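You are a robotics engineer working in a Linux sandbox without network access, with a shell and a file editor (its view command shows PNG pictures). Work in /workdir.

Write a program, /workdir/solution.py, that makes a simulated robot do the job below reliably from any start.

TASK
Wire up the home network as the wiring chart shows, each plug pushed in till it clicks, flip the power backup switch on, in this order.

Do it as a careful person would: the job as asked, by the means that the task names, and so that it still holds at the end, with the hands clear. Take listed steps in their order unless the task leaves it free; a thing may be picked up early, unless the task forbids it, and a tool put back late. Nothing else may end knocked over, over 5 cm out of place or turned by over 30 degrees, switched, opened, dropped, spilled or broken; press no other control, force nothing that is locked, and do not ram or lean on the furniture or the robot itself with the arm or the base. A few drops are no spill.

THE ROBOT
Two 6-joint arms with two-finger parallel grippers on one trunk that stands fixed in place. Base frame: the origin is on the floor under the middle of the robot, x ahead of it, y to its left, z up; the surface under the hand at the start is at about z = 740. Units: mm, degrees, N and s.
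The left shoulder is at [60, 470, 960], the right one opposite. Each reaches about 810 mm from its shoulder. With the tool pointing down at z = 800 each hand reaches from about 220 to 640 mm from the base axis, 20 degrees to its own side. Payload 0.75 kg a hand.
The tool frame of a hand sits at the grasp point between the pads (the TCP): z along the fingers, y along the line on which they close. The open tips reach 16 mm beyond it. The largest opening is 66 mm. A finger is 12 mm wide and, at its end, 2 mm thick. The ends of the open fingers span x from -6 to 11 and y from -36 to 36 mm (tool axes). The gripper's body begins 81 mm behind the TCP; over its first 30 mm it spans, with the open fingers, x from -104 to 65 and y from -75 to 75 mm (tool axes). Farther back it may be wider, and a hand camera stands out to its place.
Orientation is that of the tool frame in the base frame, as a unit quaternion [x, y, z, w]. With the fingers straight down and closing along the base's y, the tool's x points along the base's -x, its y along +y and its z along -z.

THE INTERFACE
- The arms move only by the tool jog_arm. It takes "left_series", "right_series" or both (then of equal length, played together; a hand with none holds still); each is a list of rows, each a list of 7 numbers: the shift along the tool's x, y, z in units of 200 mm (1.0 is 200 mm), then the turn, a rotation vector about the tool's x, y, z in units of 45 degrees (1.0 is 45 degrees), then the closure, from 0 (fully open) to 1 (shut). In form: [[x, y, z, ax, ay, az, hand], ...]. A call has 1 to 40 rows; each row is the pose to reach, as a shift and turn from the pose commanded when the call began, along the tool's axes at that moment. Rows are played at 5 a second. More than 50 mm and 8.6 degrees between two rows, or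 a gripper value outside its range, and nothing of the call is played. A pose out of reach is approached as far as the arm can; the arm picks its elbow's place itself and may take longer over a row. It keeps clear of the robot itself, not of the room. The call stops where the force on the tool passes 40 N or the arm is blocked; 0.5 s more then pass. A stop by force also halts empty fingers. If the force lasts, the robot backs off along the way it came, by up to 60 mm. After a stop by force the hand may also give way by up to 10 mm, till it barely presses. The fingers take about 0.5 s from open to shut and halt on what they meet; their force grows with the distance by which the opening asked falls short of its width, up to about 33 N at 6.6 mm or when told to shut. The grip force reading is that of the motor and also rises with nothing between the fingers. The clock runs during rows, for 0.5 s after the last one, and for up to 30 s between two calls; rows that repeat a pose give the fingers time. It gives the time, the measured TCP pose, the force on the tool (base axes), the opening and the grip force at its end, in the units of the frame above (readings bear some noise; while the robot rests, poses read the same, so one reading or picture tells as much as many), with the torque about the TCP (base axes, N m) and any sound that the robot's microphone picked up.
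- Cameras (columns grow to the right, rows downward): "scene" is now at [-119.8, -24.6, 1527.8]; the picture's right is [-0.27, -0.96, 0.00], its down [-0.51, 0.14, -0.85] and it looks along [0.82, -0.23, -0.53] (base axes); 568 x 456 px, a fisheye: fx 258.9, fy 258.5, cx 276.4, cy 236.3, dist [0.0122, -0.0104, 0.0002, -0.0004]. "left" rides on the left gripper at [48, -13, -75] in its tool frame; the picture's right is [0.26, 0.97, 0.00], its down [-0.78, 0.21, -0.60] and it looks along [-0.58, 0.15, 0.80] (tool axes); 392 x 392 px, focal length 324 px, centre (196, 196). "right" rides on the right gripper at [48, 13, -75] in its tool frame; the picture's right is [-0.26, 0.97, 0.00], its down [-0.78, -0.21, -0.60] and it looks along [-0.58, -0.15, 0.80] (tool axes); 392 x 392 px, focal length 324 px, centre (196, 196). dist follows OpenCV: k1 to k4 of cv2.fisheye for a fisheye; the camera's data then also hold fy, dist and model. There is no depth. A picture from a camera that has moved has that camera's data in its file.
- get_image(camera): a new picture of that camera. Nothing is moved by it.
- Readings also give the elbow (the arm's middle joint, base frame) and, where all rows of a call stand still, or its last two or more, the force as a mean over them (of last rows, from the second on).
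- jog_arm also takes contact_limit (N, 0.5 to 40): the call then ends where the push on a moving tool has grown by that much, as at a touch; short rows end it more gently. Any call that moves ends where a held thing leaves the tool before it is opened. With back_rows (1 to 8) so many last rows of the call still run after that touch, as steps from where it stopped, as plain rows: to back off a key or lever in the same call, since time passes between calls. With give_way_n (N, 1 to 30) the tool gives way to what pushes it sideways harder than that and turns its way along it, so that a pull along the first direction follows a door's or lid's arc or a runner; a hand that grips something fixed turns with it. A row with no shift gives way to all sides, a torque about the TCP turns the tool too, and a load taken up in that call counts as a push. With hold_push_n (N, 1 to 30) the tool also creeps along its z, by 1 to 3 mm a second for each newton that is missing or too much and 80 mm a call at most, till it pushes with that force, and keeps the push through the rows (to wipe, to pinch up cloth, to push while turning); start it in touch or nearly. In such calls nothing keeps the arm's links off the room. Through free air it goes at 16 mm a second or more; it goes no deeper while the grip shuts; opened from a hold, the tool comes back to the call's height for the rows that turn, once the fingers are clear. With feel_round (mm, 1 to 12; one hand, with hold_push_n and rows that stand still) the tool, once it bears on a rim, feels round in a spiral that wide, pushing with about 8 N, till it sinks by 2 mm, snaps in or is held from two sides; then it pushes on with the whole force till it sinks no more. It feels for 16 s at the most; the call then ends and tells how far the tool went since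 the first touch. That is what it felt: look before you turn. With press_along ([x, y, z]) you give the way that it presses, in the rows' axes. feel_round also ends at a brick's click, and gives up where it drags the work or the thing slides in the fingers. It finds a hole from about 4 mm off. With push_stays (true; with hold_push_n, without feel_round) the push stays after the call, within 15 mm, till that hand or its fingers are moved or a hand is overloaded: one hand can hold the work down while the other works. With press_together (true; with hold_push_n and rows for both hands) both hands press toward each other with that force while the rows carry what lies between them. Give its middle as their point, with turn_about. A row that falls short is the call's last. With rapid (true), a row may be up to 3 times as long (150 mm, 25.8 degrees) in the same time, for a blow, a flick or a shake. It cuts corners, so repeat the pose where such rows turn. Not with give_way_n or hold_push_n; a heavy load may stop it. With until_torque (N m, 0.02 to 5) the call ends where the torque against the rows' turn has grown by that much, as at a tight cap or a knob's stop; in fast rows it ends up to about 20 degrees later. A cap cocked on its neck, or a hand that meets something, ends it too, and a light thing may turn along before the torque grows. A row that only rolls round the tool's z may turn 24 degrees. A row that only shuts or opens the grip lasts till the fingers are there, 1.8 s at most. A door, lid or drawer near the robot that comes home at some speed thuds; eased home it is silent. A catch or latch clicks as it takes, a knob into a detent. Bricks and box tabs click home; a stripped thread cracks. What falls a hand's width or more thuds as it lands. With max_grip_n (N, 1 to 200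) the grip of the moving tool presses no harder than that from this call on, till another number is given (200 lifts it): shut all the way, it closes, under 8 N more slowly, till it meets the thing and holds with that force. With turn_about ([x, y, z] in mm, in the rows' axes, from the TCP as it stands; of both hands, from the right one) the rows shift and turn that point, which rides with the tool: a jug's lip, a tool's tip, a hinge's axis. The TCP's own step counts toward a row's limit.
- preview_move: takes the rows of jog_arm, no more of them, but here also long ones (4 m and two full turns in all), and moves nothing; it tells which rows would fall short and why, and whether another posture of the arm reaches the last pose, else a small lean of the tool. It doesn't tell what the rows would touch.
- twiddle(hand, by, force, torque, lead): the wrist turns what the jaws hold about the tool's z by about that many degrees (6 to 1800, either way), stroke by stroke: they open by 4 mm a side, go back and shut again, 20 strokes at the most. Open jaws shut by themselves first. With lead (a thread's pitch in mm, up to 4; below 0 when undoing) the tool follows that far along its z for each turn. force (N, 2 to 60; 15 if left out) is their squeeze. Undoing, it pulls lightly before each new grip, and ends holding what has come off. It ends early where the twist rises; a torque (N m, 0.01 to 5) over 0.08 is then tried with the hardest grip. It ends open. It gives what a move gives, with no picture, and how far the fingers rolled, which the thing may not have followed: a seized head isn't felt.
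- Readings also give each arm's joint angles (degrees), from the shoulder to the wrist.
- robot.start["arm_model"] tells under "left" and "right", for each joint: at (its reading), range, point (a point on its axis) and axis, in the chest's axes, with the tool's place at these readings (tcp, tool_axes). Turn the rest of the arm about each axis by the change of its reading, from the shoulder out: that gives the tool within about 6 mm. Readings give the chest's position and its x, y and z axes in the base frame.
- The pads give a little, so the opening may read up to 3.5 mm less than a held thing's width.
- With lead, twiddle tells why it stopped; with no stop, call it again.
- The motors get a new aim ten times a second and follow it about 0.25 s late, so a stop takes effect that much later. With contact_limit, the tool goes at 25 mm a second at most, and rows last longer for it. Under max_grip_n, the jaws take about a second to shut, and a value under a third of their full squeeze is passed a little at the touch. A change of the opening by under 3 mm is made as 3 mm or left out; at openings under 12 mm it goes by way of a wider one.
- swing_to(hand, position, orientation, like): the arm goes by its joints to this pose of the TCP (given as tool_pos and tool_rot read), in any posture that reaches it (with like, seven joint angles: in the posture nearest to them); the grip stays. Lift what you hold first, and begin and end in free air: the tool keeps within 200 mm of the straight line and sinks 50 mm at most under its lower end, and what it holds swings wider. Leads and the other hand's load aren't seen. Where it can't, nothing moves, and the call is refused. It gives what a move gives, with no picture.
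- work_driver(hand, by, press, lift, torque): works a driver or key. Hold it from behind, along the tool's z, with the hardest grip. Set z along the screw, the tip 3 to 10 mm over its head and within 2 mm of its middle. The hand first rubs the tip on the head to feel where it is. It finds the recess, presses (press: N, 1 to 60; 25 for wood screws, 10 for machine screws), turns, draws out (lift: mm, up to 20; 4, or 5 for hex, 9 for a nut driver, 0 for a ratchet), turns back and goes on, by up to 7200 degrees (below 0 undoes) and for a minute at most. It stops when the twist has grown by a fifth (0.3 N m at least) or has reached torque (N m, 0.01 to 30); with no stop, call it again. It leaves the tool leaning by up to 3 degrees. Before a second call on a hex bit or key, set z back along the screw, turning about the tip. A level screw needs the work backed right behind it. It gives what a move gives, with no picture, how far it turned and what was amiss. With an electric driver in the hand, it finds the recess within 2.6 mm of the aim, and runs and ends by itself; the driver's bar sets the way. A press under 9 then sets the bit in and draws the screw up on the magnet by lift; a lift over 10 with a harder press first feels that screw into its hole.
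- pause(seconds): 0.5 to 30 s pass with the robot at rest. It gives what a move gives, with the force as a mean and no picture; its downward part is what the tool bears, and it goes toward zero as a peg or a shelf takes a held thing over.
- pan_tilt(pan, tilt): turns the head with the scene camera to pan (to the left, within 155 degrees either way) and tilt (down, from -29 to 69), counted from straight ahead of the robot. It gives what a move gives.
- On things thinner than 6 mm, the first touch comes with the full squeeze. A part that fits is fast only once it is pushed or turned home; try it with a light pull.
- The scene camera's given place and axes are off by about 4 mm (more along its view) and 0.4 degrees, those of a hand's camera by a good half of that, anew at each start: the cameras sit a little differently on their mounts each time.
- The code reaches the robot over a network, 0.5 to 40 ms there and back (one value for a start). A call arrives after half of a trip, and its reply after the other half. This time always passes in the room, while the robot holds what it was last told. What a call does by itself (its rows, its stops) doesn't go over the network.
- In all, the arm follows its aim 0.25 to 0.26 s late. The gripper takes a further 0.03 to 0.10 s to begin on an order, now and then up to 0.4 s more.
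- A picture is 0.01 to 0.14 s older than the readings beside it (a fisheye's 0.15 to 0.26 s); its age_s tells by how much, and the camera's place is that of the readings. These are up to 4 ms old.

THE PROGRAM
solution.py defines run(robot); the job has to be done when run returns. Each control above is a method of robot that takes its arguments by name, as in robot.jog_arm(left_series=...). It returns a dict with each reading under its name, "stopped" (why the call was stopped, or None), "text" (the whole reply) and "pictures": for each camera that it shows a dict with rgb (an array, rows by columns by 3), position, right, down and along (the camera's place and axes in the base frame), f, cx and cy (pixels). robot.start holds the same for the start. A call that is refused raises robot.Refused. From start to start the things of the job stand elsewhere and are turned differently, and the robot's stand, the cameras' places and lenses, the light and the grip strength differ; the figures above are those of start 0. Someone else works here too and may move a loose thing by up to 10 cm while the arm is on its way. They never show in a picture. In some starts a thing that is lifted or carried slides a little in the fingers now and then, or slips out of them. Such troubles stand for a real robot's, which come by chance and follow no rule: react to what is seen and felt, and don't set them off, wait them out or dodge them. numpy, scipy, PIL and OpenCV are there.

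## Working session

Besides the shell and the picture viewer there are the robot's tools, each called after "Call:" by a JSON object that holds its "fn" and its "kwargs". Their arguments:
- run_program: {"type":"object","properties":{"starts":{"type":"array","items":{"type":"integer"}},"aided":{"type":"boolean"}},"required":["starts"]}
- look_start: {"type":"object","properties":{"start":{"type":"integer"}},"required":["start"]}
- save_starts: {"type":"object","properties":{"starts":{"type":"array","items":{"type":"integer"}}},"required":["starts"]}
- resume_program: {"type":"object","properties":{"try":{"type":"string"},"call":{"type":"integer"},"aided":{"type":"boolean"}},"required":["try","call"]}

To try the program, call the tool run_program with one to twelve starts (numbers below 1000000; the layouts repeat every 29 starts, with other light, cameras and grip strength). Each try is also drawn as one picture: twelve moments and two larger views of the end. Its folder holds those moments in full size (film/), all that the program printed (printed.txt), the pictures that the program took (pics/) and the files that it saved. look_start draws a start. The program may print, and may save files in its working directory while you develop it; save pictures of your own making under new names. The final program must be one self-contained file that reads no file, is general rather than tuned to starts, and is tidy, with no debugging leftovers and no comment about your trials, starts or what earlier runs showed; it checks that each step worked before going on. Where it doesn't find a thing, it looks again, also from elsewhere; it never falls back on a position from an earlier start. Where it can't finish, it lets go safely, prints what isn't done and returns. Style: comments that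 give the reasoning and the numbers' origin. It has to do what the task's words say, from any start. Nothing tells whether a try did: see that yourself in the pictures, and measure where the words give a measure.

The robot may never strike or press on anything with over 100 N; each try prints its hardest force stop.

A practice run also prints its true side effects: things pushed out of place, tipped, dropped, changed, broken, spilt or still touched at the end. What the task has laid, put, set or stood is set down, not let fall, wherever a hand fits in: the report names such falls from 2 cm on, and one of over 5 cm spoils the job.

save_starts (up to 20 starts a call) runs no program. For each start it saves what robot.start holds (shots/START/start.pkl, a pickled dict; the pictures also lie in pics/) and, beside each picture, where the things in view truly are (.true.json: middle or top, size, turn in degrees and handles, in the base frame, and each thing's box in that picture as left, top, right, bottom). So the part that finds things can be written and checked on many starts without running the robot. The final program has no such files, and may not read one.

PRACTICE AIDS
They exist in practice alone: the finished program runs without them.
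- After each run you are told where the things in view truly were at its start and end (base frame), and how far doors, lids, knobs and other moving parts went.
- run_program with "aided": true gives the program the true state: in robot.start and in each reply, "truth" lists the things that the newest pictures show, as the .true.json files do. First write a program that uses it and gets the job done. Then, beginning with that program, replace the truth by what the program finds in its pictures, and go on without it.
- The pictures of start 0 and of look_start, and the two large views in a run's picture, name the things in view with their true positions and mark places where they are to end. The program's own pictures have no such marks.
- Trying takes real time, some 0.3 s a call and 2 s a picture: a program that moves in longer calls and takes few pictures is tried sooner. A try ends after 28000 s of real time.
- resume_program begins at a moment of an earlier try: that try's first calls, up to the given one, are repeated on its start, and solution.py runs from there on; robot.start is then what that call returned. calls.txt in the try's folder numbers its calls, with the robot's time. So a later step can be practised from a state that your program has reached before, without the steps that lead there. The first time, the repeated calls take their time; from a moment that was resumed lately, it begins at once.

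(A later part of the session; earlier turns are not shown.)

Call:
{"fn": "run_program", "kwargs": {"starts": [0,4,5,7], "aided": true}}

```text
start 0: the program ran to its end; ended at 1042 s after 726 calls; force stops 0; side effects: none; picture: runs/022_start0/film.png
truly, at the start (base frame, mm): yellow network lead middle [392.0, 312.0, 743.0]; yellow network plug middle [526.0, 315.0, 746.0], turned -99.0 degrees; yellow network plug middle [515.0, 254.0, 746.0], turned -102.0 degrees; orange power lead middle [365.0, 107.0, 743.0]; orange power plug middle [456.0, 146.0, 746.0], turned -84.0 degrees; orange power plug middle [462.0, 85.0, 746.0], turned -84.0 degrees; black power lead middle [297.0, 338.0, 745.0]; black power plug middle [392.0, 361.0, 746.0], turned -91.0 degrees; black power plug middle [387.0, 338.0, 750.0], turned -71.0 degrees; blue network lead middle [290.0, -149.0, 743.0]; blue network plug middle [398.0, -131.0, 746.0], turned -97.0 degrees; blue network plug middle [391.0, -192.0, 746.0], turned -97.0 degrees; purple usb lead middle [396.0, -240.0, 743.0]; purple usb plug middle [505.0, -246.0, 745.0], turned -111.0 degrees; green audio lead middle [390.0, -56.0, 743.0]; green audio plug middle [507.0, -28.0, 745.0], turned -91.0 degrees
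truly, at the end (base frame, mm): yellow network lead middle [328.0, 334.0, 743.0]; yellow network plug middle [466.0, 322.0, 746.0], turned -102.0 degrees; yellow network plug middle [437.0, 261.0, 746.0], turned -110.0 degrees; orange power lead middle [442.0, 306.0, 765.0]; orange power plug middle [534.0, 341.0, 780.0], turned -90.0 degrees; orange power plug middle [534.0, 270.0, 780.0], turned -90.0 degrees; black power lead middle [247.0, 377.0, 745.0]; blue network lead middle [433.0, 9.0, 761.0]; purple usb lead middle [434.0, -154.0, 761.0]; green audio lead middle [427.0, -221.0, 761.0]; green audio plug middle [536.0, -307.0, 780.0], turned -90.0 degrees; power backup switch middle [606.0, 245.0, 811.0], turned to -11.0 degrees (shut -11.0, open 11.0); memory module middle [400.0, -615.0, 769.0], turned -90.0 degrees; memory module middle [444.0, -615.0, 769.0], turned -90.0 degrees; network card middle [484.0, -612.0, 778.0], turned -90.0 degrees; blue tape gun middle [412.0, 614.0, 769.0], turned 10.0 degrees
truly, parts that move: power backup switch turns from -11 (shut) to 11 (open) degrees: -11 at the start, -11 to -11 on the way, -11 at the end
Setback: the fingers closed to 0.0 mm on the cable
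Setback: the fingers closed to 0.0 mm on the cable
Setback: the fingers closed to 0.0 mm on the cable
Setback: the fingers closed to 0.0 mm on the cable
Setback: the fingers closed to 0.0 mm on the cable
Setback: the fingers closed to 0.0 mm on the cable
Not done: yellow lead to modem LAN, yellow lead to router WAN, black lead to power backup 12V, black lead to router 12V, power backup switch

start 4: the program ran to its end; ended at 1333 s after 928 calls; force stops 3, the hardest at 49 N; side effects: none; picture: runs/022_start4/film.png
truly, at the start (base frame, mm): yellow network lead middle [364.0, 279.0, 743.0]; yellow network plug middle [499.0, 272.0, 746.0], turned -107.0 degrees; yellow network plug middle [481.0, 212.0, 746.0], turned -107.0 degrees; orange power lead middle [345.0, 115.0, 743.0]; orange power plug middle [443.0, 132.0, 746.0], turned -98.0 degrees; orange power plug middle [434.0, 70.0, 746.0], turned -98.0 degrees; black power lead middle [339.0, 360.0, 743.0]; black power plug middle [438.0, 369.0, 746.0], turned -103.0 degrees; black power plug middle [424.0, 309.0, 746.0], turned -103.0 degrees; blue network lead middle [276.0, -151.0, 743.0]; blue network plug middle [385.0, -137.0, 746.0], turned -99.0 degrees; blue network plug middle [375.0, -199.0, 746.0], turned -99.0 degrees; purple usb lead middle [324.0, -280.0, 743.0]; purple usb plug middle [427.0, -246.0, 745.0], turned -88.0 degrees; purple usb plug middle [429.0, -308.0, 745.0], turned -88.0 degrees; green audio lead middle [328.0, -17.0, 743.0]
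truly, at the end (base frame, mm): yellow network lead middle [426.0, 248.0, 759.0]; orange power lead middle [441.0, 306.0, 766.0]; orange power plug middle [534.0, 270.0, 780.0], turned -89.0 degrees; black power lead middle [441.0, 186.0, 765.0]; blue network lead middle [433.0, 8.0, 761.0]; purple usb lead middle [433.0, -154.0, 761.0]; green audio lead middle [427.0, -221.0, 761.0]; green audio plug middle [536.0, -307.0, 780.0], turned -90.0 degrees; power backup switch middle [606.0, 245.0, 811.0], turned to 11.0 degrees (shut -11.0, open 11.0); memory module middle [400.0, -615.0, 769.0], turned -90.0 degrees; memory module middle [444.0, -615.0, 769.0], turned -90.0 degrees; blue tape gun middle [412.0, 614.0, 769.0], turned 10.0 degrees; network card middle [484.0, -612.0, 778.0], turned -90.0 degrees; graphics card middle [540.0, -614.0, 782.0], turned -90.0 degrees; slotted foam holder middle [518.0, -615.0, 754.0], turned -90.0 degrees; disk drive middle [588.0, -615.0, 786.0], turned -90.0 degrees
truly, parts that move: power backup switch turns from -11 (shut) to 11 (open) degrees: -11 at the start, -11 to 11 on the way, 11 at the end
Setback: the fingers closed to 7.8 mm on the cable
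Setback: the fingers closed to 14.7 mm on the cable
Setback: the fingers closed to 0.0 mm on the cable
All leads are plugged in and the switch is on.

start 5: the program ran to its end; ended at 665 s after 440 calls; force stops 0; side effects: none; picture: runs/022_start5/film.png
truly, at the start (base frame, mm): yellow network lead middle [353.0, 287.0, 743.0]; yellow network plug middle [478.0, 337.0, 746.0], turned -81.0 degrees; yellow network plug middle [487.0, 276.0, 746.0], turned -82.0 degrees; orange power lead middle [368.0, 43.0, 743.0]; orange power plug middle [450.0, 99.0, 746.0], turned -74.0 degrees; orange power plug middle [467.0, 39.0, 746.0], turned -74.0 degrees; black power lead middle [285.0, 312.0, 744.0]; black power plug middle [369.0, 364.0, 746.0], turned -76.0 degrees; black power plug middle [384.0, 303.0, 746.0], turned -77.0 degrees; blue network lead middle [303.0, -78.0, 743.0]; blue network plug middle [406.0, -118.0, 746.0], turned -127.0 degrees; blue network plug middle [368.0, -167.0, 746.0], turned -127.0 degrees; purple usb lead middle [394.0, -274.0, 743.0]; purple usb plug middle [502.0, -282.0, 745.0], turned -110.0 degrees; green audio lead middle [389.0, -77.0, 748.0]; green audio plug middle [499.0, -29.0, 745.0], turned -82.0 degrees
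truly, at the end (base frame, mm): yellow network lead middle [353.0, 287.0, 743.0]; yellow network plug middle [478.0, 337.0, 746.0], turned -81.0 degrees; yellow network plug middle [487.0, 276.0, 746.0], turned -82.0 degrees; orange power lead middle [412.0, 308.0, 758.0]; orange power plug middle [533.0, 341.0, 780.0], turned -90.0 degrees; black power lead middle [285.0, 312.0, 744.0]; blue network lead middle [301.0, -83.0, 743.0]; blue network plug middle [406.0, -117.0, 746.0], turned -128.0 degrees; purple usb lead middle [395.0, -148.0, 764.0]; purple usb plug middle [276.0, -129.0, 748.0], turned -92.0 degrees; green audio lead middle [392.0, -140.0, 768.0]; memory module middle [400.0, -615.0, 769.0], turned -90.0 degrees; memory module middle [444.0, -615.0, 769.0], turned -90.0 degrees; blue tape gun middle [412.0, 614.0, 769.0], turned 10.0 degrees; network card middle [484.0, -612.0, 778.0], turned -90.0 degrees; graphics card middle [540.0, -614.0, 782.0], turned -90.0 degrees
truly, parts that move: power backup switch turns from -11 (shut) to 11 (open) degrees: -11 at the start, -11 to -11 on the way, -11 at the end
Setback: the left hand fell short of its aim
Setback: the left hand fell short of its aim
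Setback: the left hand fell short of its aim
Setback: the left hand fell short of its aim
Setback: the left hand fell short of its aim
Setback: the left hand fell short of its aim
Setback: the left hand fell short of its aim
Setback: the left hand fell short of its aim
Setback: the left hand fell short of its aim
Setback: the left hand fell short of its aim
Setback: the left hand fell short of its aim
Setback: the left hand fell short of its aim
Setback: the left hand fell short of its aim
Setback: the left hand fell short of its aim
Setback: the left hand fell short of its aim
Setback: the right hand was stopped on its way
Setback: the right hand was stopped on its way
Not done: yellow lead to modem LAN, yellow lead to router WAN, black lead to power backup 12V, black lead to router 12V, orange lead to power backup 9V, blue lead to router LAN 1, blue lead to mini computer LAN, purple lead to mini computer USB, purple lead to desktop disk USB, green lead to desk speaker IN, power backup switch

start 7: the program ran to its end; ended at 676 s after 494 calls; force stops 0; side effects: none; picture: runs/022_start7/film.png
truly, at the start (base frame, mm): yellow network lead middle [376.0, 317.0, 743.0]; yellow network plug middle [503.0, 276.0, 746.0], turned -120.0 degrees; yellow network plug middle [472.0, 222.0, 746.0], turned -119.0 degrees; orange power lead middle [323.0, 87.0, 745.0]; orange power plug middle [413.0, 126.0, 746.0], turned -86.0 degrees; orange power plug middle [419.0, 63.0, 746.0], turned -85.0 degrees; black power lead middle [300.0, 279.0, 744.0]; black power plug middle [383.0, 333.0, 746.0], turned -82.0 degrees; black power plug middle [402.0, 241.0, 746.0], turned -95.0 degrees; blue network lead middle [413.0, -137.0, 743.0];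 blue network plug middle [520.0, -111.0, 746.0], turned -93.0 degrees; blue network plug middle [517.0, -173.0, 746.0], turned -92.0 degrees; purple usb lead middle [256.0, -278.0, 743.0]; purple usb plug middle [361.0, -251.0, 745.0], turned -92.0 degrees; purple usb plug middle [358.0, -313.0, 745.0], turned -92.0 degrees; green audio lead middle [362.0, 32.0, 743.0]
truly, at the end (base frame, mm): yellow network lead middle [376.0, 317.0, 743.0]; yellow network plug middle [503.0, 276.0, 746.0], turned -120.0 degrees; yellow network plug middle [472.0, 222.0, 746.0], turned -119.0 degrees; orange power lead middle [408.0, 297.0, 760.0]; orange power plug middle [534.0, 341.0, 780.0], turned -90.0 degrees; black power lead middle [300.0, 279.0, 744.0]; blue network lead middle [424.0, -178.0, 743.0]; purple usb lead middle [256.0, -278.0, 743.0]; purple usb plug middle [361.0, -251.0, 745.0], turned -92.0 degrees; purple usb plug middle [358.0, -313.0, 745.0], turned -92.0 degrees; green audio lead middle [426.0, -221.0, 764.0]; green audio plug middle [536.0, -307.0, 780.0], turned -90.0 degrees; memory module middle [400.0, -615.0, 769.0], turned -90.0 degrees; memory module middle [444.0, -615.0, 769.0], turned -90.0 degrees; blue tape gun middle [412.0, 614.0, 769.0], turned 10.0 degrees; network card middle [484.0, -612.0, 778.0], turned -90.0 degrees
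truly, parts that move: power backup switch turns from -11 (shut) to 11 (open) degrees: -11 at the start, -11 to -11 on the way, -11 at the end
Setback: the fingers closed to 0.0 mm on the cable
Setback: the fingers closed to 0.0 mm on the cable
Setback: the fingers closed to 0.0 mm on the cable
Setback: the fingers closed to 0.0 mm on the cable
Setback: the fingers closed to 0.0 mm on the cable
Setback: the fingers closed to 0.0 mm on the cable
Setback: the fingers closed to 0.0 mm on the cable
Setback: the fingers closed to 0.0 mm on the cable
Setback: the fingers closed to 0.0 mm on the cable
Setback: the fingers closed to 0.0 mm on the cable
Setback: the fingers closed to 0.0 mm on the cable
Setback: the fingers closed to 0.0 mm on the cable
Setback: the fingers closed to 0.0 mm on the cable
Setback: the fingers closed to 0.0 mm on the cable
Setback: the fingers closed to 0.0 mm on the cable
Not done: yellow lead to modem LAN, yellow lead to router WAN, black lead to power backup 12V, black lead to router 12V, orange lead to power backup 9V, blue lead to router LAN 1, blue lead to mini computer LAN, purple lead to mini computer USB, purple lead to desktop disk USB, power backup switch
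```

```bash
cd /workdir; ls; wc -l src/*.py; cat src/p0_head.py src/p2_arm.py
```

```text
E.pkl
ba.py
ba2.pkl
ba2.py
ba3.py
base.py
boot.pkl
boot.py
build.sh
col.pkl
core.py
data.py
dev.py
e0.py
e1.py
e2.py
e3.py
e4.py
e5.py
e6.py
e7.py
exp.py
fing.pkl
fing.py
fing2.py
j1.py
j2.py
kfit.py
kfit2.py
kin.py
l1.txt
l2.txt
lag.pkl
lag.py
loc.py
loc1.py
model.pkl
mos.py
pics
plot.py
poses.pkl
runs
sfm.py
sfm0.pkl
sfm1.pkl
shots
solution.py
src
src_019
src_020
start0
t1.py
t10.py
t11.py
t12.py
t13.py
t14.py
t15.py
t16.py
t17.py
t18.py
t19.py
t2.py
t20.py
t21.py
t3.py
t4.py
t5.py
t6.py
t7.py
t8.py
t9.py
tools.py
tr.py
v
vec.py
  166 src/p0_head.py
  288 src/p1_row.py
  306 src/p2_arm.py
  259 src/p3_plugs.py
  141 src/p4_plan.py
  687 src/p5_job.py
 1847 total
"""Wire up the home network as its chart shows, then switch the power backup on.

The arms' readings are off by several degrees, while a socket leaves about a millimetre of play.
So the row of devices serves as the measuring rod: every hand picture that shows it tells where
that camera truly is, and from many such pictures each arm learns its own joint offsets.  Plugs
are found by colour, measured again in the fingers, lined up with their sockets and pushed home.

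Lengths are in mm, angles in degrees unless said otherwise, poses are 4 x 4 matrices.  All work is
done in the row frame: its origin is on the table under the middle of the router's front, x points
into the sockets, y to the left and z up.
"""
from collections import Counter, namedtuple
from functools import cache

import cv2
import numpy as np
from scipy.spatial.transform import Rotation

cv2.setNumThreads(1)

# ------------------------------------------------------------------------------------------------
# The things of the job.  Their sizes were measured by triangulation in hand pictures; where the
# row stands and where the leads lie is found anew in the pictures.
# ------------------------------------------------------------------------------------------------
TABLE_Z = 740.0                 # the table top in the base frame, from the robot's description
BOARD = 18.0                    # thickness of the board that carries the devices
SOCKET_Z = 40.0                 # all sockets are at this height above the table

# Middle, size, grey of case and print, then the print: on top (word, mm behind the front, height,
# width) and on the front (word, y of the socket under it, its kind, height, width).
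Device = namedtuple('Device', 'y width depth height grey ink top front')
DEVICES = {
    'modem': Device(280, 100, 90, 45, .80, .10, [('MODEM', 26.5, 13.9, 75.2)],
                    [('LAN', 24, 'net', 8.9, 24.6), ('9V', -24, 'dc', 8.7, 14.7)]),
    'power backup': Device(160, 110, 100, 52, .15, .80,
                           [('POWER', 33.4, 12.6, 65.9), ('BACKUP', 14.2, 12.6, 74.4)],
                           [('9V', 25, 'dc', 8.7, 14.7), ('12V', -25, 'dc', 8.9, 21.6)]),
    'router': Device(0, 180, 110, 45, .85, .10, [('ROUTER', 32.3, 22.8, 137.6)],
                     [('12V', 66, 'dc', 8.9, 21.6), ('WAN', 22, 'net', 8.2, 28.6),
                      ('LAN 1', -22, 'net', 7.9, 33.7), ('LAN 2', -66, 'net', 7.9, 33.7)]),
    'mini computer': Device(-175, 140, 120, 52, .35, .85,
                            [('MINI', 39.2, 13.6, 37.8), ('COMPUTER', 18.2, 13.4, 108.6)],
                            [('LAN', 44, 'net', 8.9, 24.6), ('USB', 0, 'usb', 8.65, 24.8),
                             ('AUDIO', -44, 'jack', 7.6, 34.5)]),
    'desktop disk': Device(-300, 80, 120, 48, .28, .85,
                           [('DESKTOP', 35.5, 9.35, 61.5), ('DISK', 21.3, 9.3, 30.2)],
                           [('USB', 0, 'usb', 8.65, 24.8)]),
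    'desk speaker': Device(-392.5, 75, 80, 100, .28, .85,
                           [('DESK', 25.6, 9.1, 32.5), ('SPEAKER', 12.5, 9.0, 57.4)],
                           [('IN', 0, 'jack', 9.2, 11.2)]),
}
HOLES = {'net': (12.9, 9.1), 'usb': (13.0, 5.5), 'dc': (6.5, 6.5), 'jack': (4.5, 4.5)}
SOCKET_Y = {(name, word): d.y + y for name, d in DEVICES.items() for word, y, *_ in d.front}

# The wiring chart: each lead's colour, its kind of plug and the two sockets that it joins.  It
# sets no order.  A finished lead hangs over the loose ones, which then have to be dragged out and
# may roll over; so on each half of the row the plugs that have an upper side come first.
CHART = {
    'yellow': ('net', ('modem', 'LAN'), ('router', 'WAN')),
    'black': ('dc', ('power backup', '12V'), ('router', '12V')),
    'orange': ('dc', ('modem', '9V'), ('power backup', '9V')),
    'blue': ('net', ('router', 'LAN 1'), ('mini computer', 'LAN')),
    'purple': ('usb', ('mini computer', 'USB'), ('desktop disk', 'USB')),
    'green': ('jack', ('mini computer', 'AUDIO'), ('desk speaker', 'IN')),
}


class Setback(Exception):
    """A step didn't work; the job goes on from a new look."""


# ------------------------------------------------------------------------------------------------
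# Poses and pictures
# ------------------------------------------------------------------------------------------------
FOCAL, PIXELS = 324.2, 392      # the hand cameras
CENTRE = (PIXELS - 1) / 2


def pose(place=(0, 0, 0), axes=np.eye(3)):
    T = np.eye(4)
    T[:3, :3], T[:3, 3] = axes, place
    return T


def turn(x=0.0, y=0.0, z=0.0):
    """The rotation with this rotation vector."""
    return cv2.Rodrigues(np.radians([x, y, z], dtype=float))[0]


def rotation_vector(axes):
    return Rotation.from_matrix(axes).as_rotvec(degrees=True)


def inverse(T):
    return pose(-T[:3, :3].T @ T[:3, 3], T[:3, :3].T)


def apply(T, points):
    return np.asarray(points, float) @ T[:3, :3].T + T[:3, 3]


def difference(A, B):
    """The shift and the turn that take pose B to pose A, in the axes that both are given in."""
    return np.r_[A[:3, 3] - B[:3, 3], rotation_vector(A[:3, :3] @ B[:3, :3].T)]


def moved(T, step):
    """Pose T shifted by step[:3] and turned about its own origin by step[3:]."""
    return pose(T[:3, 3] + step[:3], turn(*step[3:]) @ T[:3, :3])


def tool_pose(place, yaw=0.0, pitch=0.0):
    """Fingers down and closing along y, then pitched to point forward, then turned about z."""
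    return pose(place, turn(z=yaw) @ turn(y=-pitch) @ np.diag([-1.0, 1.0, -1.0]))


def heading(T):
    """The direction in which a plug points, seen from above."""
    return np.degrees(np.arctan2(T[1, 0], T[0, 0]))


def wrapped(angle):
    return (angle + 180) % 360 - 180


def project(camera, points):
    """Pixels of points in a hand camera whose axes are right, down and along."""
    q = (np.asarray(points, float) - camera[:3, 3]) @ camera[:3, :3]
    return FOCAL * q[..., :2] / np.maximum(q[..., 2:], 1.0) + CENTRE


def rays(camera, pixels):
    flat = (np.asarray(pixels, float) - CENTRE) / FOCAL
    return np.concatenate([flat, np.ones_like(flat[..., :1])], -1) @ camera[:3, :3].T


def sample(image, pixels, outside=0.0):
    """Values of an image at a 2-D array of fractional pixels."""
    return cv2.remap(image, np.asarray(pixels, np.float32), None, cv2.INTER_LINEAR,
                     borderMode=cv2.BORDER_CONSTANT, borderValue=(outside,) * 4)


def grey(rgb):
    return cv2.cvtColor(rgb, cv2.COLOR_RGB2GRAY).astype(np.float32) / 255


def fill(mask, pixels, value=1):
    cv2.fillPoly(mask, [np.round(np.clip(pixels, -4000, 4000) * 4).astype(np.int32)], value,
                 shift=2)


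def robust_fit(residuals, start, prior, sigma, scales):
    """Gauss-Newton on residuals(x) with outliers damped and x held near the prior.

    There is one round for each of the scales: residuals well over it count as outliers.
    """
    x = np.array(start, float)
    stiffness = np.diag(1 / np.square(sigma))
    for scale in scales:
        error = residuals(x)
        slope = np.column_stack([(residuals(x + d) - error) / .01 for d in .01 * np.eye(len(x))])
        weighted = slope.T / (scale ** 2 + error ** 2)
        x -= np.linalg.solve(weighted @ slope + stiffness,
                             weighted @ error + stiffness @ (x - prior))
    return x


# ------------------------------------------------------------------------------------------------
# The arms
# ------------------------------------------------------------------------------------------------
FULL_OPENING = 66.0
TIP_Z, TIP_BACK = 16.3, 7.5     # the fingertips' end and its rear corner, in tool axes
# A finger's outline as its camera sees it (tool x, distance outward from the pad, tool z), fitted
# to pictures at several openings: up the outer edge, the tip's three corners, up the inner edge.
FINGER = np.array([[11.9, 11.6, -5.5], [TIP_BACK, 2.1, TIP_Z], [TIP_BACK, 0, TIP_Z],
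                   [-2.0, 0, TIP_Z - .2], [-19.0, 4.7, -30.5]])
# How far each joint trails its command through friction, from fits of command against reading.
# At the shoulder that is 8 mm of tool height, so every reversal has to take up this slack first.
SLACK = np.array([.13, 1.0, .22, .15, .2, .1])
STIFFNESS = np.array([4.3, 4.5, 5.0, .9, 2.7, .5])   # N m per degree, from pressing on the table
WRIST_REACH = 585               # shoulder to wrist; the arm is straight, and limp, at 606
NEAREST = 200                   # from 175 on, the hand meets the arm's own foot


def finger_outline(opening, side):
    return FINGER * [1, side, 1] + [0, side * opening / 2, 0]


class Arm:
    """One arm.  Its poses are true ones, in the row frame, as far as they have been learned."""

    def __init__(self, robot, hand, row):
        self.robot, self.hand = robot, hand
        self.side = 1 if hand == 'left' else -1
        model = robot.start['arm_model'][hand]
        self.moving = [0, 1, 3, 4, 5, 6]        # the third of the seven joints is fixed
        chest = np.array(robot.start['chest position'])
        self.zero = np.array(model['at'])[self.moving]
        self.limits = np.array(model['range'])[self.moving]
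        self.points = np.array(model['point'])[self.moving] + chest
        axes = np.array(model['axis'])[self.moving]
        self.axes = axes / np.linalg.norm(axes, axis=1)[:, None]
        self.zero_pose = pose(np.array(model['tcp']) + chest,
                              Rotation.from_matrix(np.transpose(model['tool_axes'])).as_matrix())
        # The camera in the tool frame, from the robot's description.
        s = self.side
        self.drawn_mount = pose((48, -13 * s, -75), Rotation.from_matrix(np.transpose(
            [[.255 * s, .967, 0], [-.7756, .204 * s, -.5975], [-.5775, .153 * s, .802]])).as_matrix())
        self.finger_mount = self.drawn_mount
        self.mount_known = False
        self.row = row
        self.fixes = []
        self.adopt(np.zeros(15))
        self.lag = np.zeros(6)
        self.closure = 0.0
        self.heard = ''                         # the sounds since someone last emptied this
        self.read(robot.start)

    # ---- kinematics

    def chain(self, angles):
        """Tool poses, joint axes and points on them in the base frame, for rows of joint angles."""
        turns = np.radians(np.atleast_2d(angles) - self.zero)
        R, t = np.tile(np.eye(3), (len(turns), 1, 1)), np.zeros((len(turns), 3))
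        axes, points = [], []
        for axis, point, angle in zip(self.axes, self.points, turns.T[:, :, None, None]):
            axes.append(R @ axis)
            points.append(R @ point + t)
            K = np.cross(np.eye(3), axis)
            R = R @ (np.eye(3) + np.sin(angle) * K + (1 - np.cos(angle)) * K @ K)
            t = points[-1] - R @ point
        T = np.tile(np.eye(4), (len(turns), 1, 1))
        T[:, :3, :3], T[:, :3, 3] = R, t
        return T @ self.zero_pose, np.stack(axes, 1), np.stack(points, 1)

    def joints_for(self, target, angles):
        """The joint angles nearest to the given ones that put the tool at a base-frame pose."""
        lever = np.repeat([1, 3.5], 3)          # a degree counts as its arc at the 200 mm hand
        for _ in range(25):
            (T,), (axes,), (points,) = self.chain(angles)
            error = difference(target, T) * lever
            if np.abs(error).max() < .02:
                break
            slope = np.c_[np.radians(np.cross(axes, T[:3, 3] - points)), axes].T * lever[:, None]
            step = np.linalg.solve(slope.T @ slope + .002 * np.eye(6), slope.T @ error)
            angles = angles + step / max(1, np.abs(step).max() / 20)
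        return angles

    def readings_for(self, target, angles):
        return self.joints_for(inverse(self.frame) @ target, angles + self.offsets) - self.offsets

    def stretch(self, target):
        """The distance from shoulder to wrist with the tool at the target."""
        return np.linalg.norm(apply(target, (0, 0, -200)) - apply(self.frame, self.points[1]))

    def bearing(self, target):
        """The direction from the shoulder to the wrist, seen from above."""
        way = apply(target, (0, 0, -200)) - apply(self.frame, self.points[1])
        return np.degrees(np.arctan2(way[1], way[0]))

    def yaw(self, target):
        """The hand's heading, counted the way round that the wrist can turn to it."""
        return self.bearing(target) + wrapped(heading(target) + 180 - self.bearing(target))

    def reaches(self, target, stretch=WRIST_REACH):
        if not NEAREST < self.stretch(target) < stretch:
            return False
        inward = -self.side * self.bearing(target)
        guess = np.array([inward, 0, 80, 0, 95, inward + self.side * self.yaw(target)])
        angles = self.readings_for(target, guess)
        return bool(np.all((angles > self.limits[:, 0] + 4) & (angles < self.limits[:, 1] - 4)))

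    def read(self, reply):
        # The pose is given more finely than the joint angles, so these are worked out from it.
        self.angles = self.joints_for(
            pose(reply[self.hand + '_tool_pos'],
                 Rotation.from_quat(reply[self.hand + '_tool_rot']).as_matrix()),
            np.array(reply[self.hand + '_joint angles'])[self.moving])
        self.opening = reply[self.hand + '_grip_width']

    @property
    def tool(self):
        return self.frame @ self.chain(self.angles + self.offsets)[0][0]

    @property
    def camera(self):
        return self.tool @ self.mount

    # ---- learning where the hand truly is

    def adopt(self, errors):
        """Takes on six joint offsets, the base's shift and turn, and the camera's turn."""
        self.errors, self.offsets = errors, errors[:6]
        shoulder = pose(self.points[1])
        self.frame = moved(inverse(self.row) @ shoulder, errors[6:12]) @ inverse(shoulder)
        self.mount = pose(axes=turn(*errors[12:])) @ self.finger_mount

    def learn(self, fix):
        """Fits the arm's errors to all camera fixes so far."""
        # Single fixes scatter by 0.4 mm and 0.1 degrees more than their patches account for.
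        spread = np.linalg.inv(fix.information + 1e-4 * np.eye(6)) + np.diag(np.repeat([.4, .1], 3) ** 2)
        self.fixes.append((self.angles, fix.camera, np.linalg.cholesky(np.linalg.inv(spread)).T))
        angles, seen, weights = (np.array(column) for column in zip(*self.fixes))

        def residuals(errors):
            self.adopt(errors)
            T = self.frame @ self.chain(angles + self.offsets)[0] @ self.mount
            miss = np.c_[T[:, :3, 3] - seen[:, :3, 3],
                         rotation_vector(T[:, :3, :3] @ seen[:, :3, :3].transpose(0, 2, 1))]
            return np.einsum('nij,nj->ni', weights, miss).ravel()

        # Expected sizes: the wrist's joints are off the most; the scene camera gave the row's place
        # within about 10 mm and a degree; the table's height is known.
        sigma = [1, 1, 1, 3, 3, 3, 12, 12, 3, .7, .7, 1.2, .3, .3, .3]
        scales = (200, 50, 12, 3, 2) if len(self.fixes) < 12 else (4, 2)
        self.adopt(robust_fit(residuals, self.errors, np.zeros(15), sigma, scales))

    def measure_mount(self, pictures):
        """Finds the camera's place on the hand from the dark fingers in (picture, opening) pairs."""
        along = np.linspace(.08, .92, 16)[:, None]

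        def edges(opening, mount):
            """Pixels on the fingers' two long edges and the tip's, with normals pointing out."""
            pixels, normals = [], []
            for side in (-1, 1):
                corners = finger_outline(opening, side)
                for k, shares in ((0, along), (2, along[4:12:2]), (3, along)):
                    line = project(mount, corners[k] + shares * (corners[k + 1] - corners[k]))
                    way = (line[-1] - line[0]) / np.linalg.norm(line[-1] - line[0])
                    pixels.append(line)
                    normals.append(np.tile([-way[1] * side, way[0] * side], (len(line), 1)))
            return np.vstack(pixels), np.vstack(normals)

        shift = np.zeros(6)
        for reach in (28, 14, 7, 3):            # pixels; a mount 5 mm off shifts the tips by 18
            marks = []
            for rgb, opening in pictures:
                pixels, normals = edges(opening, moved(self.drawn_mount, shift))
                steps = np.arange(-reach - 2, reach + 2.1, .5)
                profile = sample(cv2.GaussianBlur(grey(rgb), (0, 0), .6),
                                 pixels[:, None] + steps[:, None] * normals[:, None], np.nan)
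                rise = np.nan_to_num(profile[:, 4:] - profile[:, :-4])
                contrast = np.nan_to_num(rise / (profile[:, :-4] + .1))
                near = np.abs(np.arange(rise.shape[1]) - contrast.argmax(1)[:, None]) <= 3
                weight = np.clip(rise, 0, None) * near + 1e-9
                marks.append((pixels + normals * (weight @ steps[2:-2] / weight.sum(1))[:, None],
                              normals, contrast.max(1) > .5))

            def residuals(x):
                return np.concatenate([
                    ((edges(opening, moved(self.drawn_mount, x))[0] - at) * normals).sum(1)[clear]
                    for (_, opening), (at, normals, clear) in zip(pictures, marks)])

            shift = robust_fit(residuals, shift, np.zeros(6), [1, 1, 1, .08, .08, .08],
                               (reach / 2, reach / 4, reach / 8))
        self.finger_mount = moved(self.drawn_mount, shift)
        self.mount_known = True
        self.adopt(self.errors)

    def unhidden(self, margin=3):
        """The pixels that the fingers don't cover."""
        covered = np.zeros((PIXELS, PIXELS), np.uint8)
        for side in (-1, 1):
            p = project(self.mount, finger_outline(self.opening, side))
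            outer, inner = (b + 900 * (a - b) / np.linalg.norm(a - b)
                            for a, b in ((p[0], p[1]), (p[4], p[3])))
            fill(covered, np.vstack([outer, p[1:4], inner, outer + inner - p[2]]))
        margin = margin if self.mount_known else 20
        return cv2.dilate(covered, np.ones((2 * margin + 1,) * 2)) == 0

    def picture(self):
        return self.call('get_image', camera=self.hand)['pictures'][self.hand]['rgb']

    def orient(self, rgb, usable):
        """Learns from the row in a picture just taken.  Returns the Fix, or None."""
        practised = len(self.fixes) >= 5
        # Before anything is learned the camera may be off by 6 degrees and 15 mm: 50 pixels.
        doubt, reach = ((1.0, .3), 9) if practised else ((8, 4), 55)
        fix = locate_camera(rgb, usable, self.camera, doubt, reach)
        if fix is not None and fix.count >= (6 if practised else 25):
            self.learn(fix)
        return fix

    # ---- moving

    def call(self, control, **arguments):
        try:
            reply = getattr(self.robot, control)(**arguments)
        except self.robot.Refused as refusal:
            raise Setback(f'the robot refused a call: {refusal}') from refusal
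        self.heard += str(reply.get('heard') or '')
        return reply

    def jog(self, rows, **options):
        """Plays rows; tells whether the call ran to its end."""
        reply = self.call('jog_arm', **{self.hand + '_series': rows}, **options)
        self.read(reply)
        if reply['stopped']:                    # a stop sets the command to the reading
            self.lag = np.zeros(6)
        return not reply['stopped']

    def command(self, angles):
        """Plays rows of commanded joint angles; the command so far is the reading plus the lag."""
        T = self.chain(np.vstack([self.angles + self.lag, angles]))[0]
        return self.jog([[*step[:3, 3] / 200, *rotation_vector(step[:3, :3]) / 45, self.closure]
                         for step in inverse(T[0]) @ T[1:]])

    def move(self, target, step=22.0):
        """Goes to the target on a straight line, by at most `step` mm in a row."""
        start = self.tool
        way = difference(target, start)
        count = int(max(np.linalg.norm(way[:3]) / step, np.linalg.norm(way[3:]) / 4.5)) + 1
        if count > 36:
            self.move(moved(start, way / 2), step)
            self.move(target, step)
            return
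        angles, lag, rows = self.angles, self.lag, []
        for share in np.arange(1, count + 1) / count:
            before, angles = angles, self.readings_for(moved(start, way * share), angles)
            # A joint that is to stay within a few hundredths of a degree is left where it is.
            lag = np.where(np.abs(angles - before) > .03 / count, SLACK * np.sign(angles - before), lag)
            if not rows and np.abs(lag - self.lag).max() > .2:
                rows.append(before + lag)
            rows.append(angles + lag)
        began = self.angles
        if not self.command(rows + rows[-1:]):
            raise Setback(f'the {self.hand} hand was stopped on its way')
        # A joint that has truly moved trails by its whole slack, the others by what is left over.
        turned = (np.abs(self.angles - began) > .3) & (np.abs(lag) == SLACK)
        self.lag = np.where(turned, lag, np.clip(rows[-1] - self.angles, -SLACK, SLACK))
        if np.linalg.norm(difference(target, self.tool)) > 20:      # twice what the slack explains
            raise Setback(f'the {self.hand} hand fell short of its aim')

    def travel(self, target, height=110):
        """Goes up till the TCP is at least that high, across, and down to the target."""
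        start, end = (pose((0, 0, max(0, height - T[2, 3]))) @ T for T in (self.tool, target))
        way = [start, end]
        if abs(self.yaw(end) - self.yaw(start)) > 120:  # the short way round may meet a stop
            way.insert(1, tool_pose((start[:3, 3] + end[:3, 3]) / 2,
                                    (self.yaw(start) + self.yaw(end)) / 2, 10))
        for T in way:
            if np.linalg.norm(difference(T, self.tool)) > 6:
                self.move(T)
        if target[2, 3] < height:
            self.move(target)

    def aim(self, angles):
        """Commands these joint angles as they are, and gives the arm time to get there."""
        done = self.command([(self.angles + self.lag + angles) / 2, angles, angles])
        if done:
            self.lag = angles - self.angles
        return done

    def nudge(self, step):
        """Adds a small shift and turn to the command as it stands, so joints keep their slack."""
        return self.aim(self.readings_for(moved(self.tool, step), self.angles) + self.lag)

    def press(self, target, slack, force, point):
        """Aims at the target while pushing with a force (N) at a point.

        A blocked tool that is merely told to go on pushes sideways half as hard as ahead, because
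        the joints differ in stiffness.  So force is asked for as the joint torques that make it.
        """
        _, (axes,), (points,) = self.chain(self.angles + self.offsets)
        levers = np.cross(axes, apply(inverse(self.frame), point) - points)
        torques = levers @ (self.frame[:3, :3].T @ force) / 1000
        return self.aim(self.readings_for(target, self.angles) + slack + torques / STIFFNESS)

    def grip(self, opening):
        self.closure = 1 - min(1, opening / FULL_OPENING)
        self.jog([[0, 0, 0, 0, 0, 0, self.closure]] * 3)
```

```bash
cd /workdir; cat src/p4_plan.py
```

```text
# ------------------------------------------------------------------------------------------------
# Planning grasps
# ------------------------------------------------------------------------------------------------
# At a pitch of 22 the fingers' front edges are upright and stay clear of a device's front; at 42
# the back of the hand is still 15 mm over the cables.  The more pitch, the farther the reach.
PITCHES = (22, 26, 30, 34, 38, 42)
# A way to take a plug.  With no socket it serves only to lay the plug down in a better place.
Grasp = namedtuple('Grasp', 'cost arm tool opening socket')


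def home(socket):
    """The pose of a plug that is pushed home: its body touches the device."""
    return pose((-BODY / 2, SOCKET_Y[socket], SOCKET_Z))


def keyed(colour):
    return CHART[colour][0] in ('net', 'usb')


def hold(colour, pitch, along=0.0):
    """The tool in the frame of a plug, with the fingertips 1.2 mm over the plug's underside."""
    tips = apply(tool_pose((0, 0, 0), 0, pitch), FINGER[2:4])
    return tool_pose((along - tips[:, 0].mean(), 0,
                      1.2 - shape_of(colour).height / 2 - tips[:, 2].min()), 0, pitch)


def lowest_tip(tool, opening):
    return min(apply(tool, finger_outline(opening, side)[1:4])[:, 2].min() for side in (-1, 1))


def roll_of(plug):
    return np.degrees(np.arctan2(plug[2, 1], plug[2, 2]))


def hand_points(opening):
    """Points on the fingers and on the gripper's body, in tool axes, from the description."""
    fingers = [lattice(np.linspace(-2 - 35 * t, TIP_BACK + 19.5 * t, 3),
                       np.outer([-1, 1], opening / 2 + np.array([0, 2.1 + 40 * t])).ravel(),
                       [TIP_Z - (TIP_Z + 81) * t]) for t in np.linspace(0, 1, 14)]
    body = lattice(np.linspace(-104, 68, 9), np.linspace(-75, 75, 9), [-78, -111])
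    return np.vstack(fingers + [body])


def obstacles(sockets):
    """Boxes (low and high corner) that the hand keeps out of, given the sockets that hold plugs."""
    boxes = [[(0, d.y - d.width / 2, 0), (d.depth, d.y + d.width / 2, BOARD + d.height + 3)]
             for d in DEVICES.values()]
    boxes += [[(4, -438, 0), (115, 338, BOARD)],
              [(85, -90, 0), (115, 90, 135)],           # the router's aerials
              [(135, -999, 0), (999, 999, 400)],        # the chart behind the row
              [(-400, 465, 0), (135, 999, 65)]]         # other people's things to the left
    boxes += [[(-BODY - SLEEVE, SOCKET_Y[s] - 8, SOCKET_Z - 7), (0, SOCKET_Y[s] + 8, SOCKET_Z + 7)]
              for s in sockets]
    return np.array(boxes, float)


def collides(tool, opening, boxes, margin=2.0):
    points = apply(tool, hand_points(opening))[:, None]
    return bool(((points > boxes[:, 0] - margin) & (points < boxes[:, 1] + margin)).all(-1).any())


def finger_places(sighting):
    """Where the fingers may come down: cost, place along the plug, height, room left and right."""
    places = []
    for along in (0, -3, 3, -6, 6, -9):
        under = (ALONG >= along - 10) & (ALONG <= along + 7)    # a finger's length at cable height
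        room = sighting.room[:, under].min(1)
        cost = abs(along) / 20 + 6 * sighting.covered[under].any() + sighting.covered.any()
        if room.min() >= 4:     # enough for the tip, whose slanted back then pushes a cable away
            places.append((cost + max(0, 9 - room.min()) / 4, along, 1.2, np.clip(room - 2, 2, 8)))
        places.append((cost + 3 - room.min() / 10, along, CABLE + .7, np.array([5, 5])))
    return places


def tool_at(sighting, pitch, along, low, room):
    """The tool's pose and opening for taking a plug, with the fingertips `low` over the table."""
    shape, roll = shape_of(sighting.colour), roll_of(sighting.pose)
    # The fingers right a plug that is rolled by 20 degrees but jam on its corners from 30 on, so
    # the hand leans by the rest; at 40 degrees the gripper's body comes down to the cables.
    lean = np.sign(roll) * np.clip(abs(roll) - 18, 0, 40)
    rest = np.radians(abs(roll - lean))
    room = np.minimum(room, max(4, 8 - abs(lean) / 2))
    opening = shape.width * np.cos(rest) + (shape.height - 2 * shape.rounding) * np.sin(rest) + room.sum()
    frame = sighting.pose @ pose(axes=turn(x=lean - roll)) @ pose((0, (room[0] - room[1]) / 2, 0))
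    tool = frame @ hold(sighting.colour, pitch, along)
    return pose(frame[:3, 2] / frame[2, 2] * max(0, low - lowest_tip(tool, opening))) @ tool, opening


# ------------------------------------------------------------------------------------------------
# Planning to drag a lead
# ------------------------------------------------------------------------------------------------
# A loose lead lies as a U.  Pinched at its bend and dragged, it follows like a trailer.
# A Drag holds the bend's places, how far the U has turned at each, and how far it is pushed together.
Drag = namedtuple('Drag', 'places turns squeeze')
EDGE = -330                     # the bend stays on the table, whose near edge is at -348


def on_plan(image, places, outside=0.0):
    """A map of the table, read at an array of places."""
    return sample(image.astype(np.float32), (np.atleast_2d(places) - PLAN[0, 0])[None, :, ::-1], outside)[0]


def widened(mask, by):
    return cv2.distanceTransform(np.uint8(mask < .5), cv2.DIST_L2, 3) <= by


def under_loop(colour):
    """The part of the table that a lead hangs over when both its ends are plugged in."""
    left, right = (SOCKET_Y[socket] for socket in CHART[colour][1:])
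    # Finished loops reach 165 to 195 mm out from the row, and bulge to a width of 90 mm at least.
    size = (190, max(45, (left - right) / 2))
    return ((np.abs(PLAN - [0, (left + right) / 2]) / size) ** 2.5).sum(-1) < 1


def drags(bend, front):
    """Ways to drag a U by its bend: back along its length, and then to either side."""
    length = np.linalg.norm(front - bend)
    ahead = (front - bend) / length
    for x, aside in lattice(EDGE + np.array([0, 25, 50, 80]), np.arange(-330, 331, 30), [0])[:, :2]:
        corner = bend - ahead * max(0, bend[0] - x) / max(.7, ahead[0])
        places = np.vstack([np.linspace(bend, corner, 8)[:-1], np.linspace(corner, (x, corner[1] + aside), 25)])
        turns, squeeze, trailing = [], 0, front
        for place in places:
            way = trailing - place
            squeeze = max(squeeze, length - np.linalg.norm(way))
            trailing = place + way * min(1, length / np.linalg.norm(way))
            turns.append(np.degrees(np.arctan2(way @ [-ahead[1], ahead[0]], way @ ahead)))
        yield Drag(places, np.array(turns), squeeze)


def dragged(points, drag, k=-1):
    """Where points of the U are at a step of the drag."""
    return drag.places[k] + (points - drag.places[0]) @ turn(z=drag.turns[k])[:2, :2].T


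def pinch(place, across, pitch):
    """The tool with its fingertips on the table, closing along the direction `across`."""
    tool = tool_pose((0, 0, 0), across, pitch)
    lowest = min(apply(tool, FINGER[2:4]), key=lambda corner: corner[2])
    return pose((*place, 0) - lowest) @ tool
```

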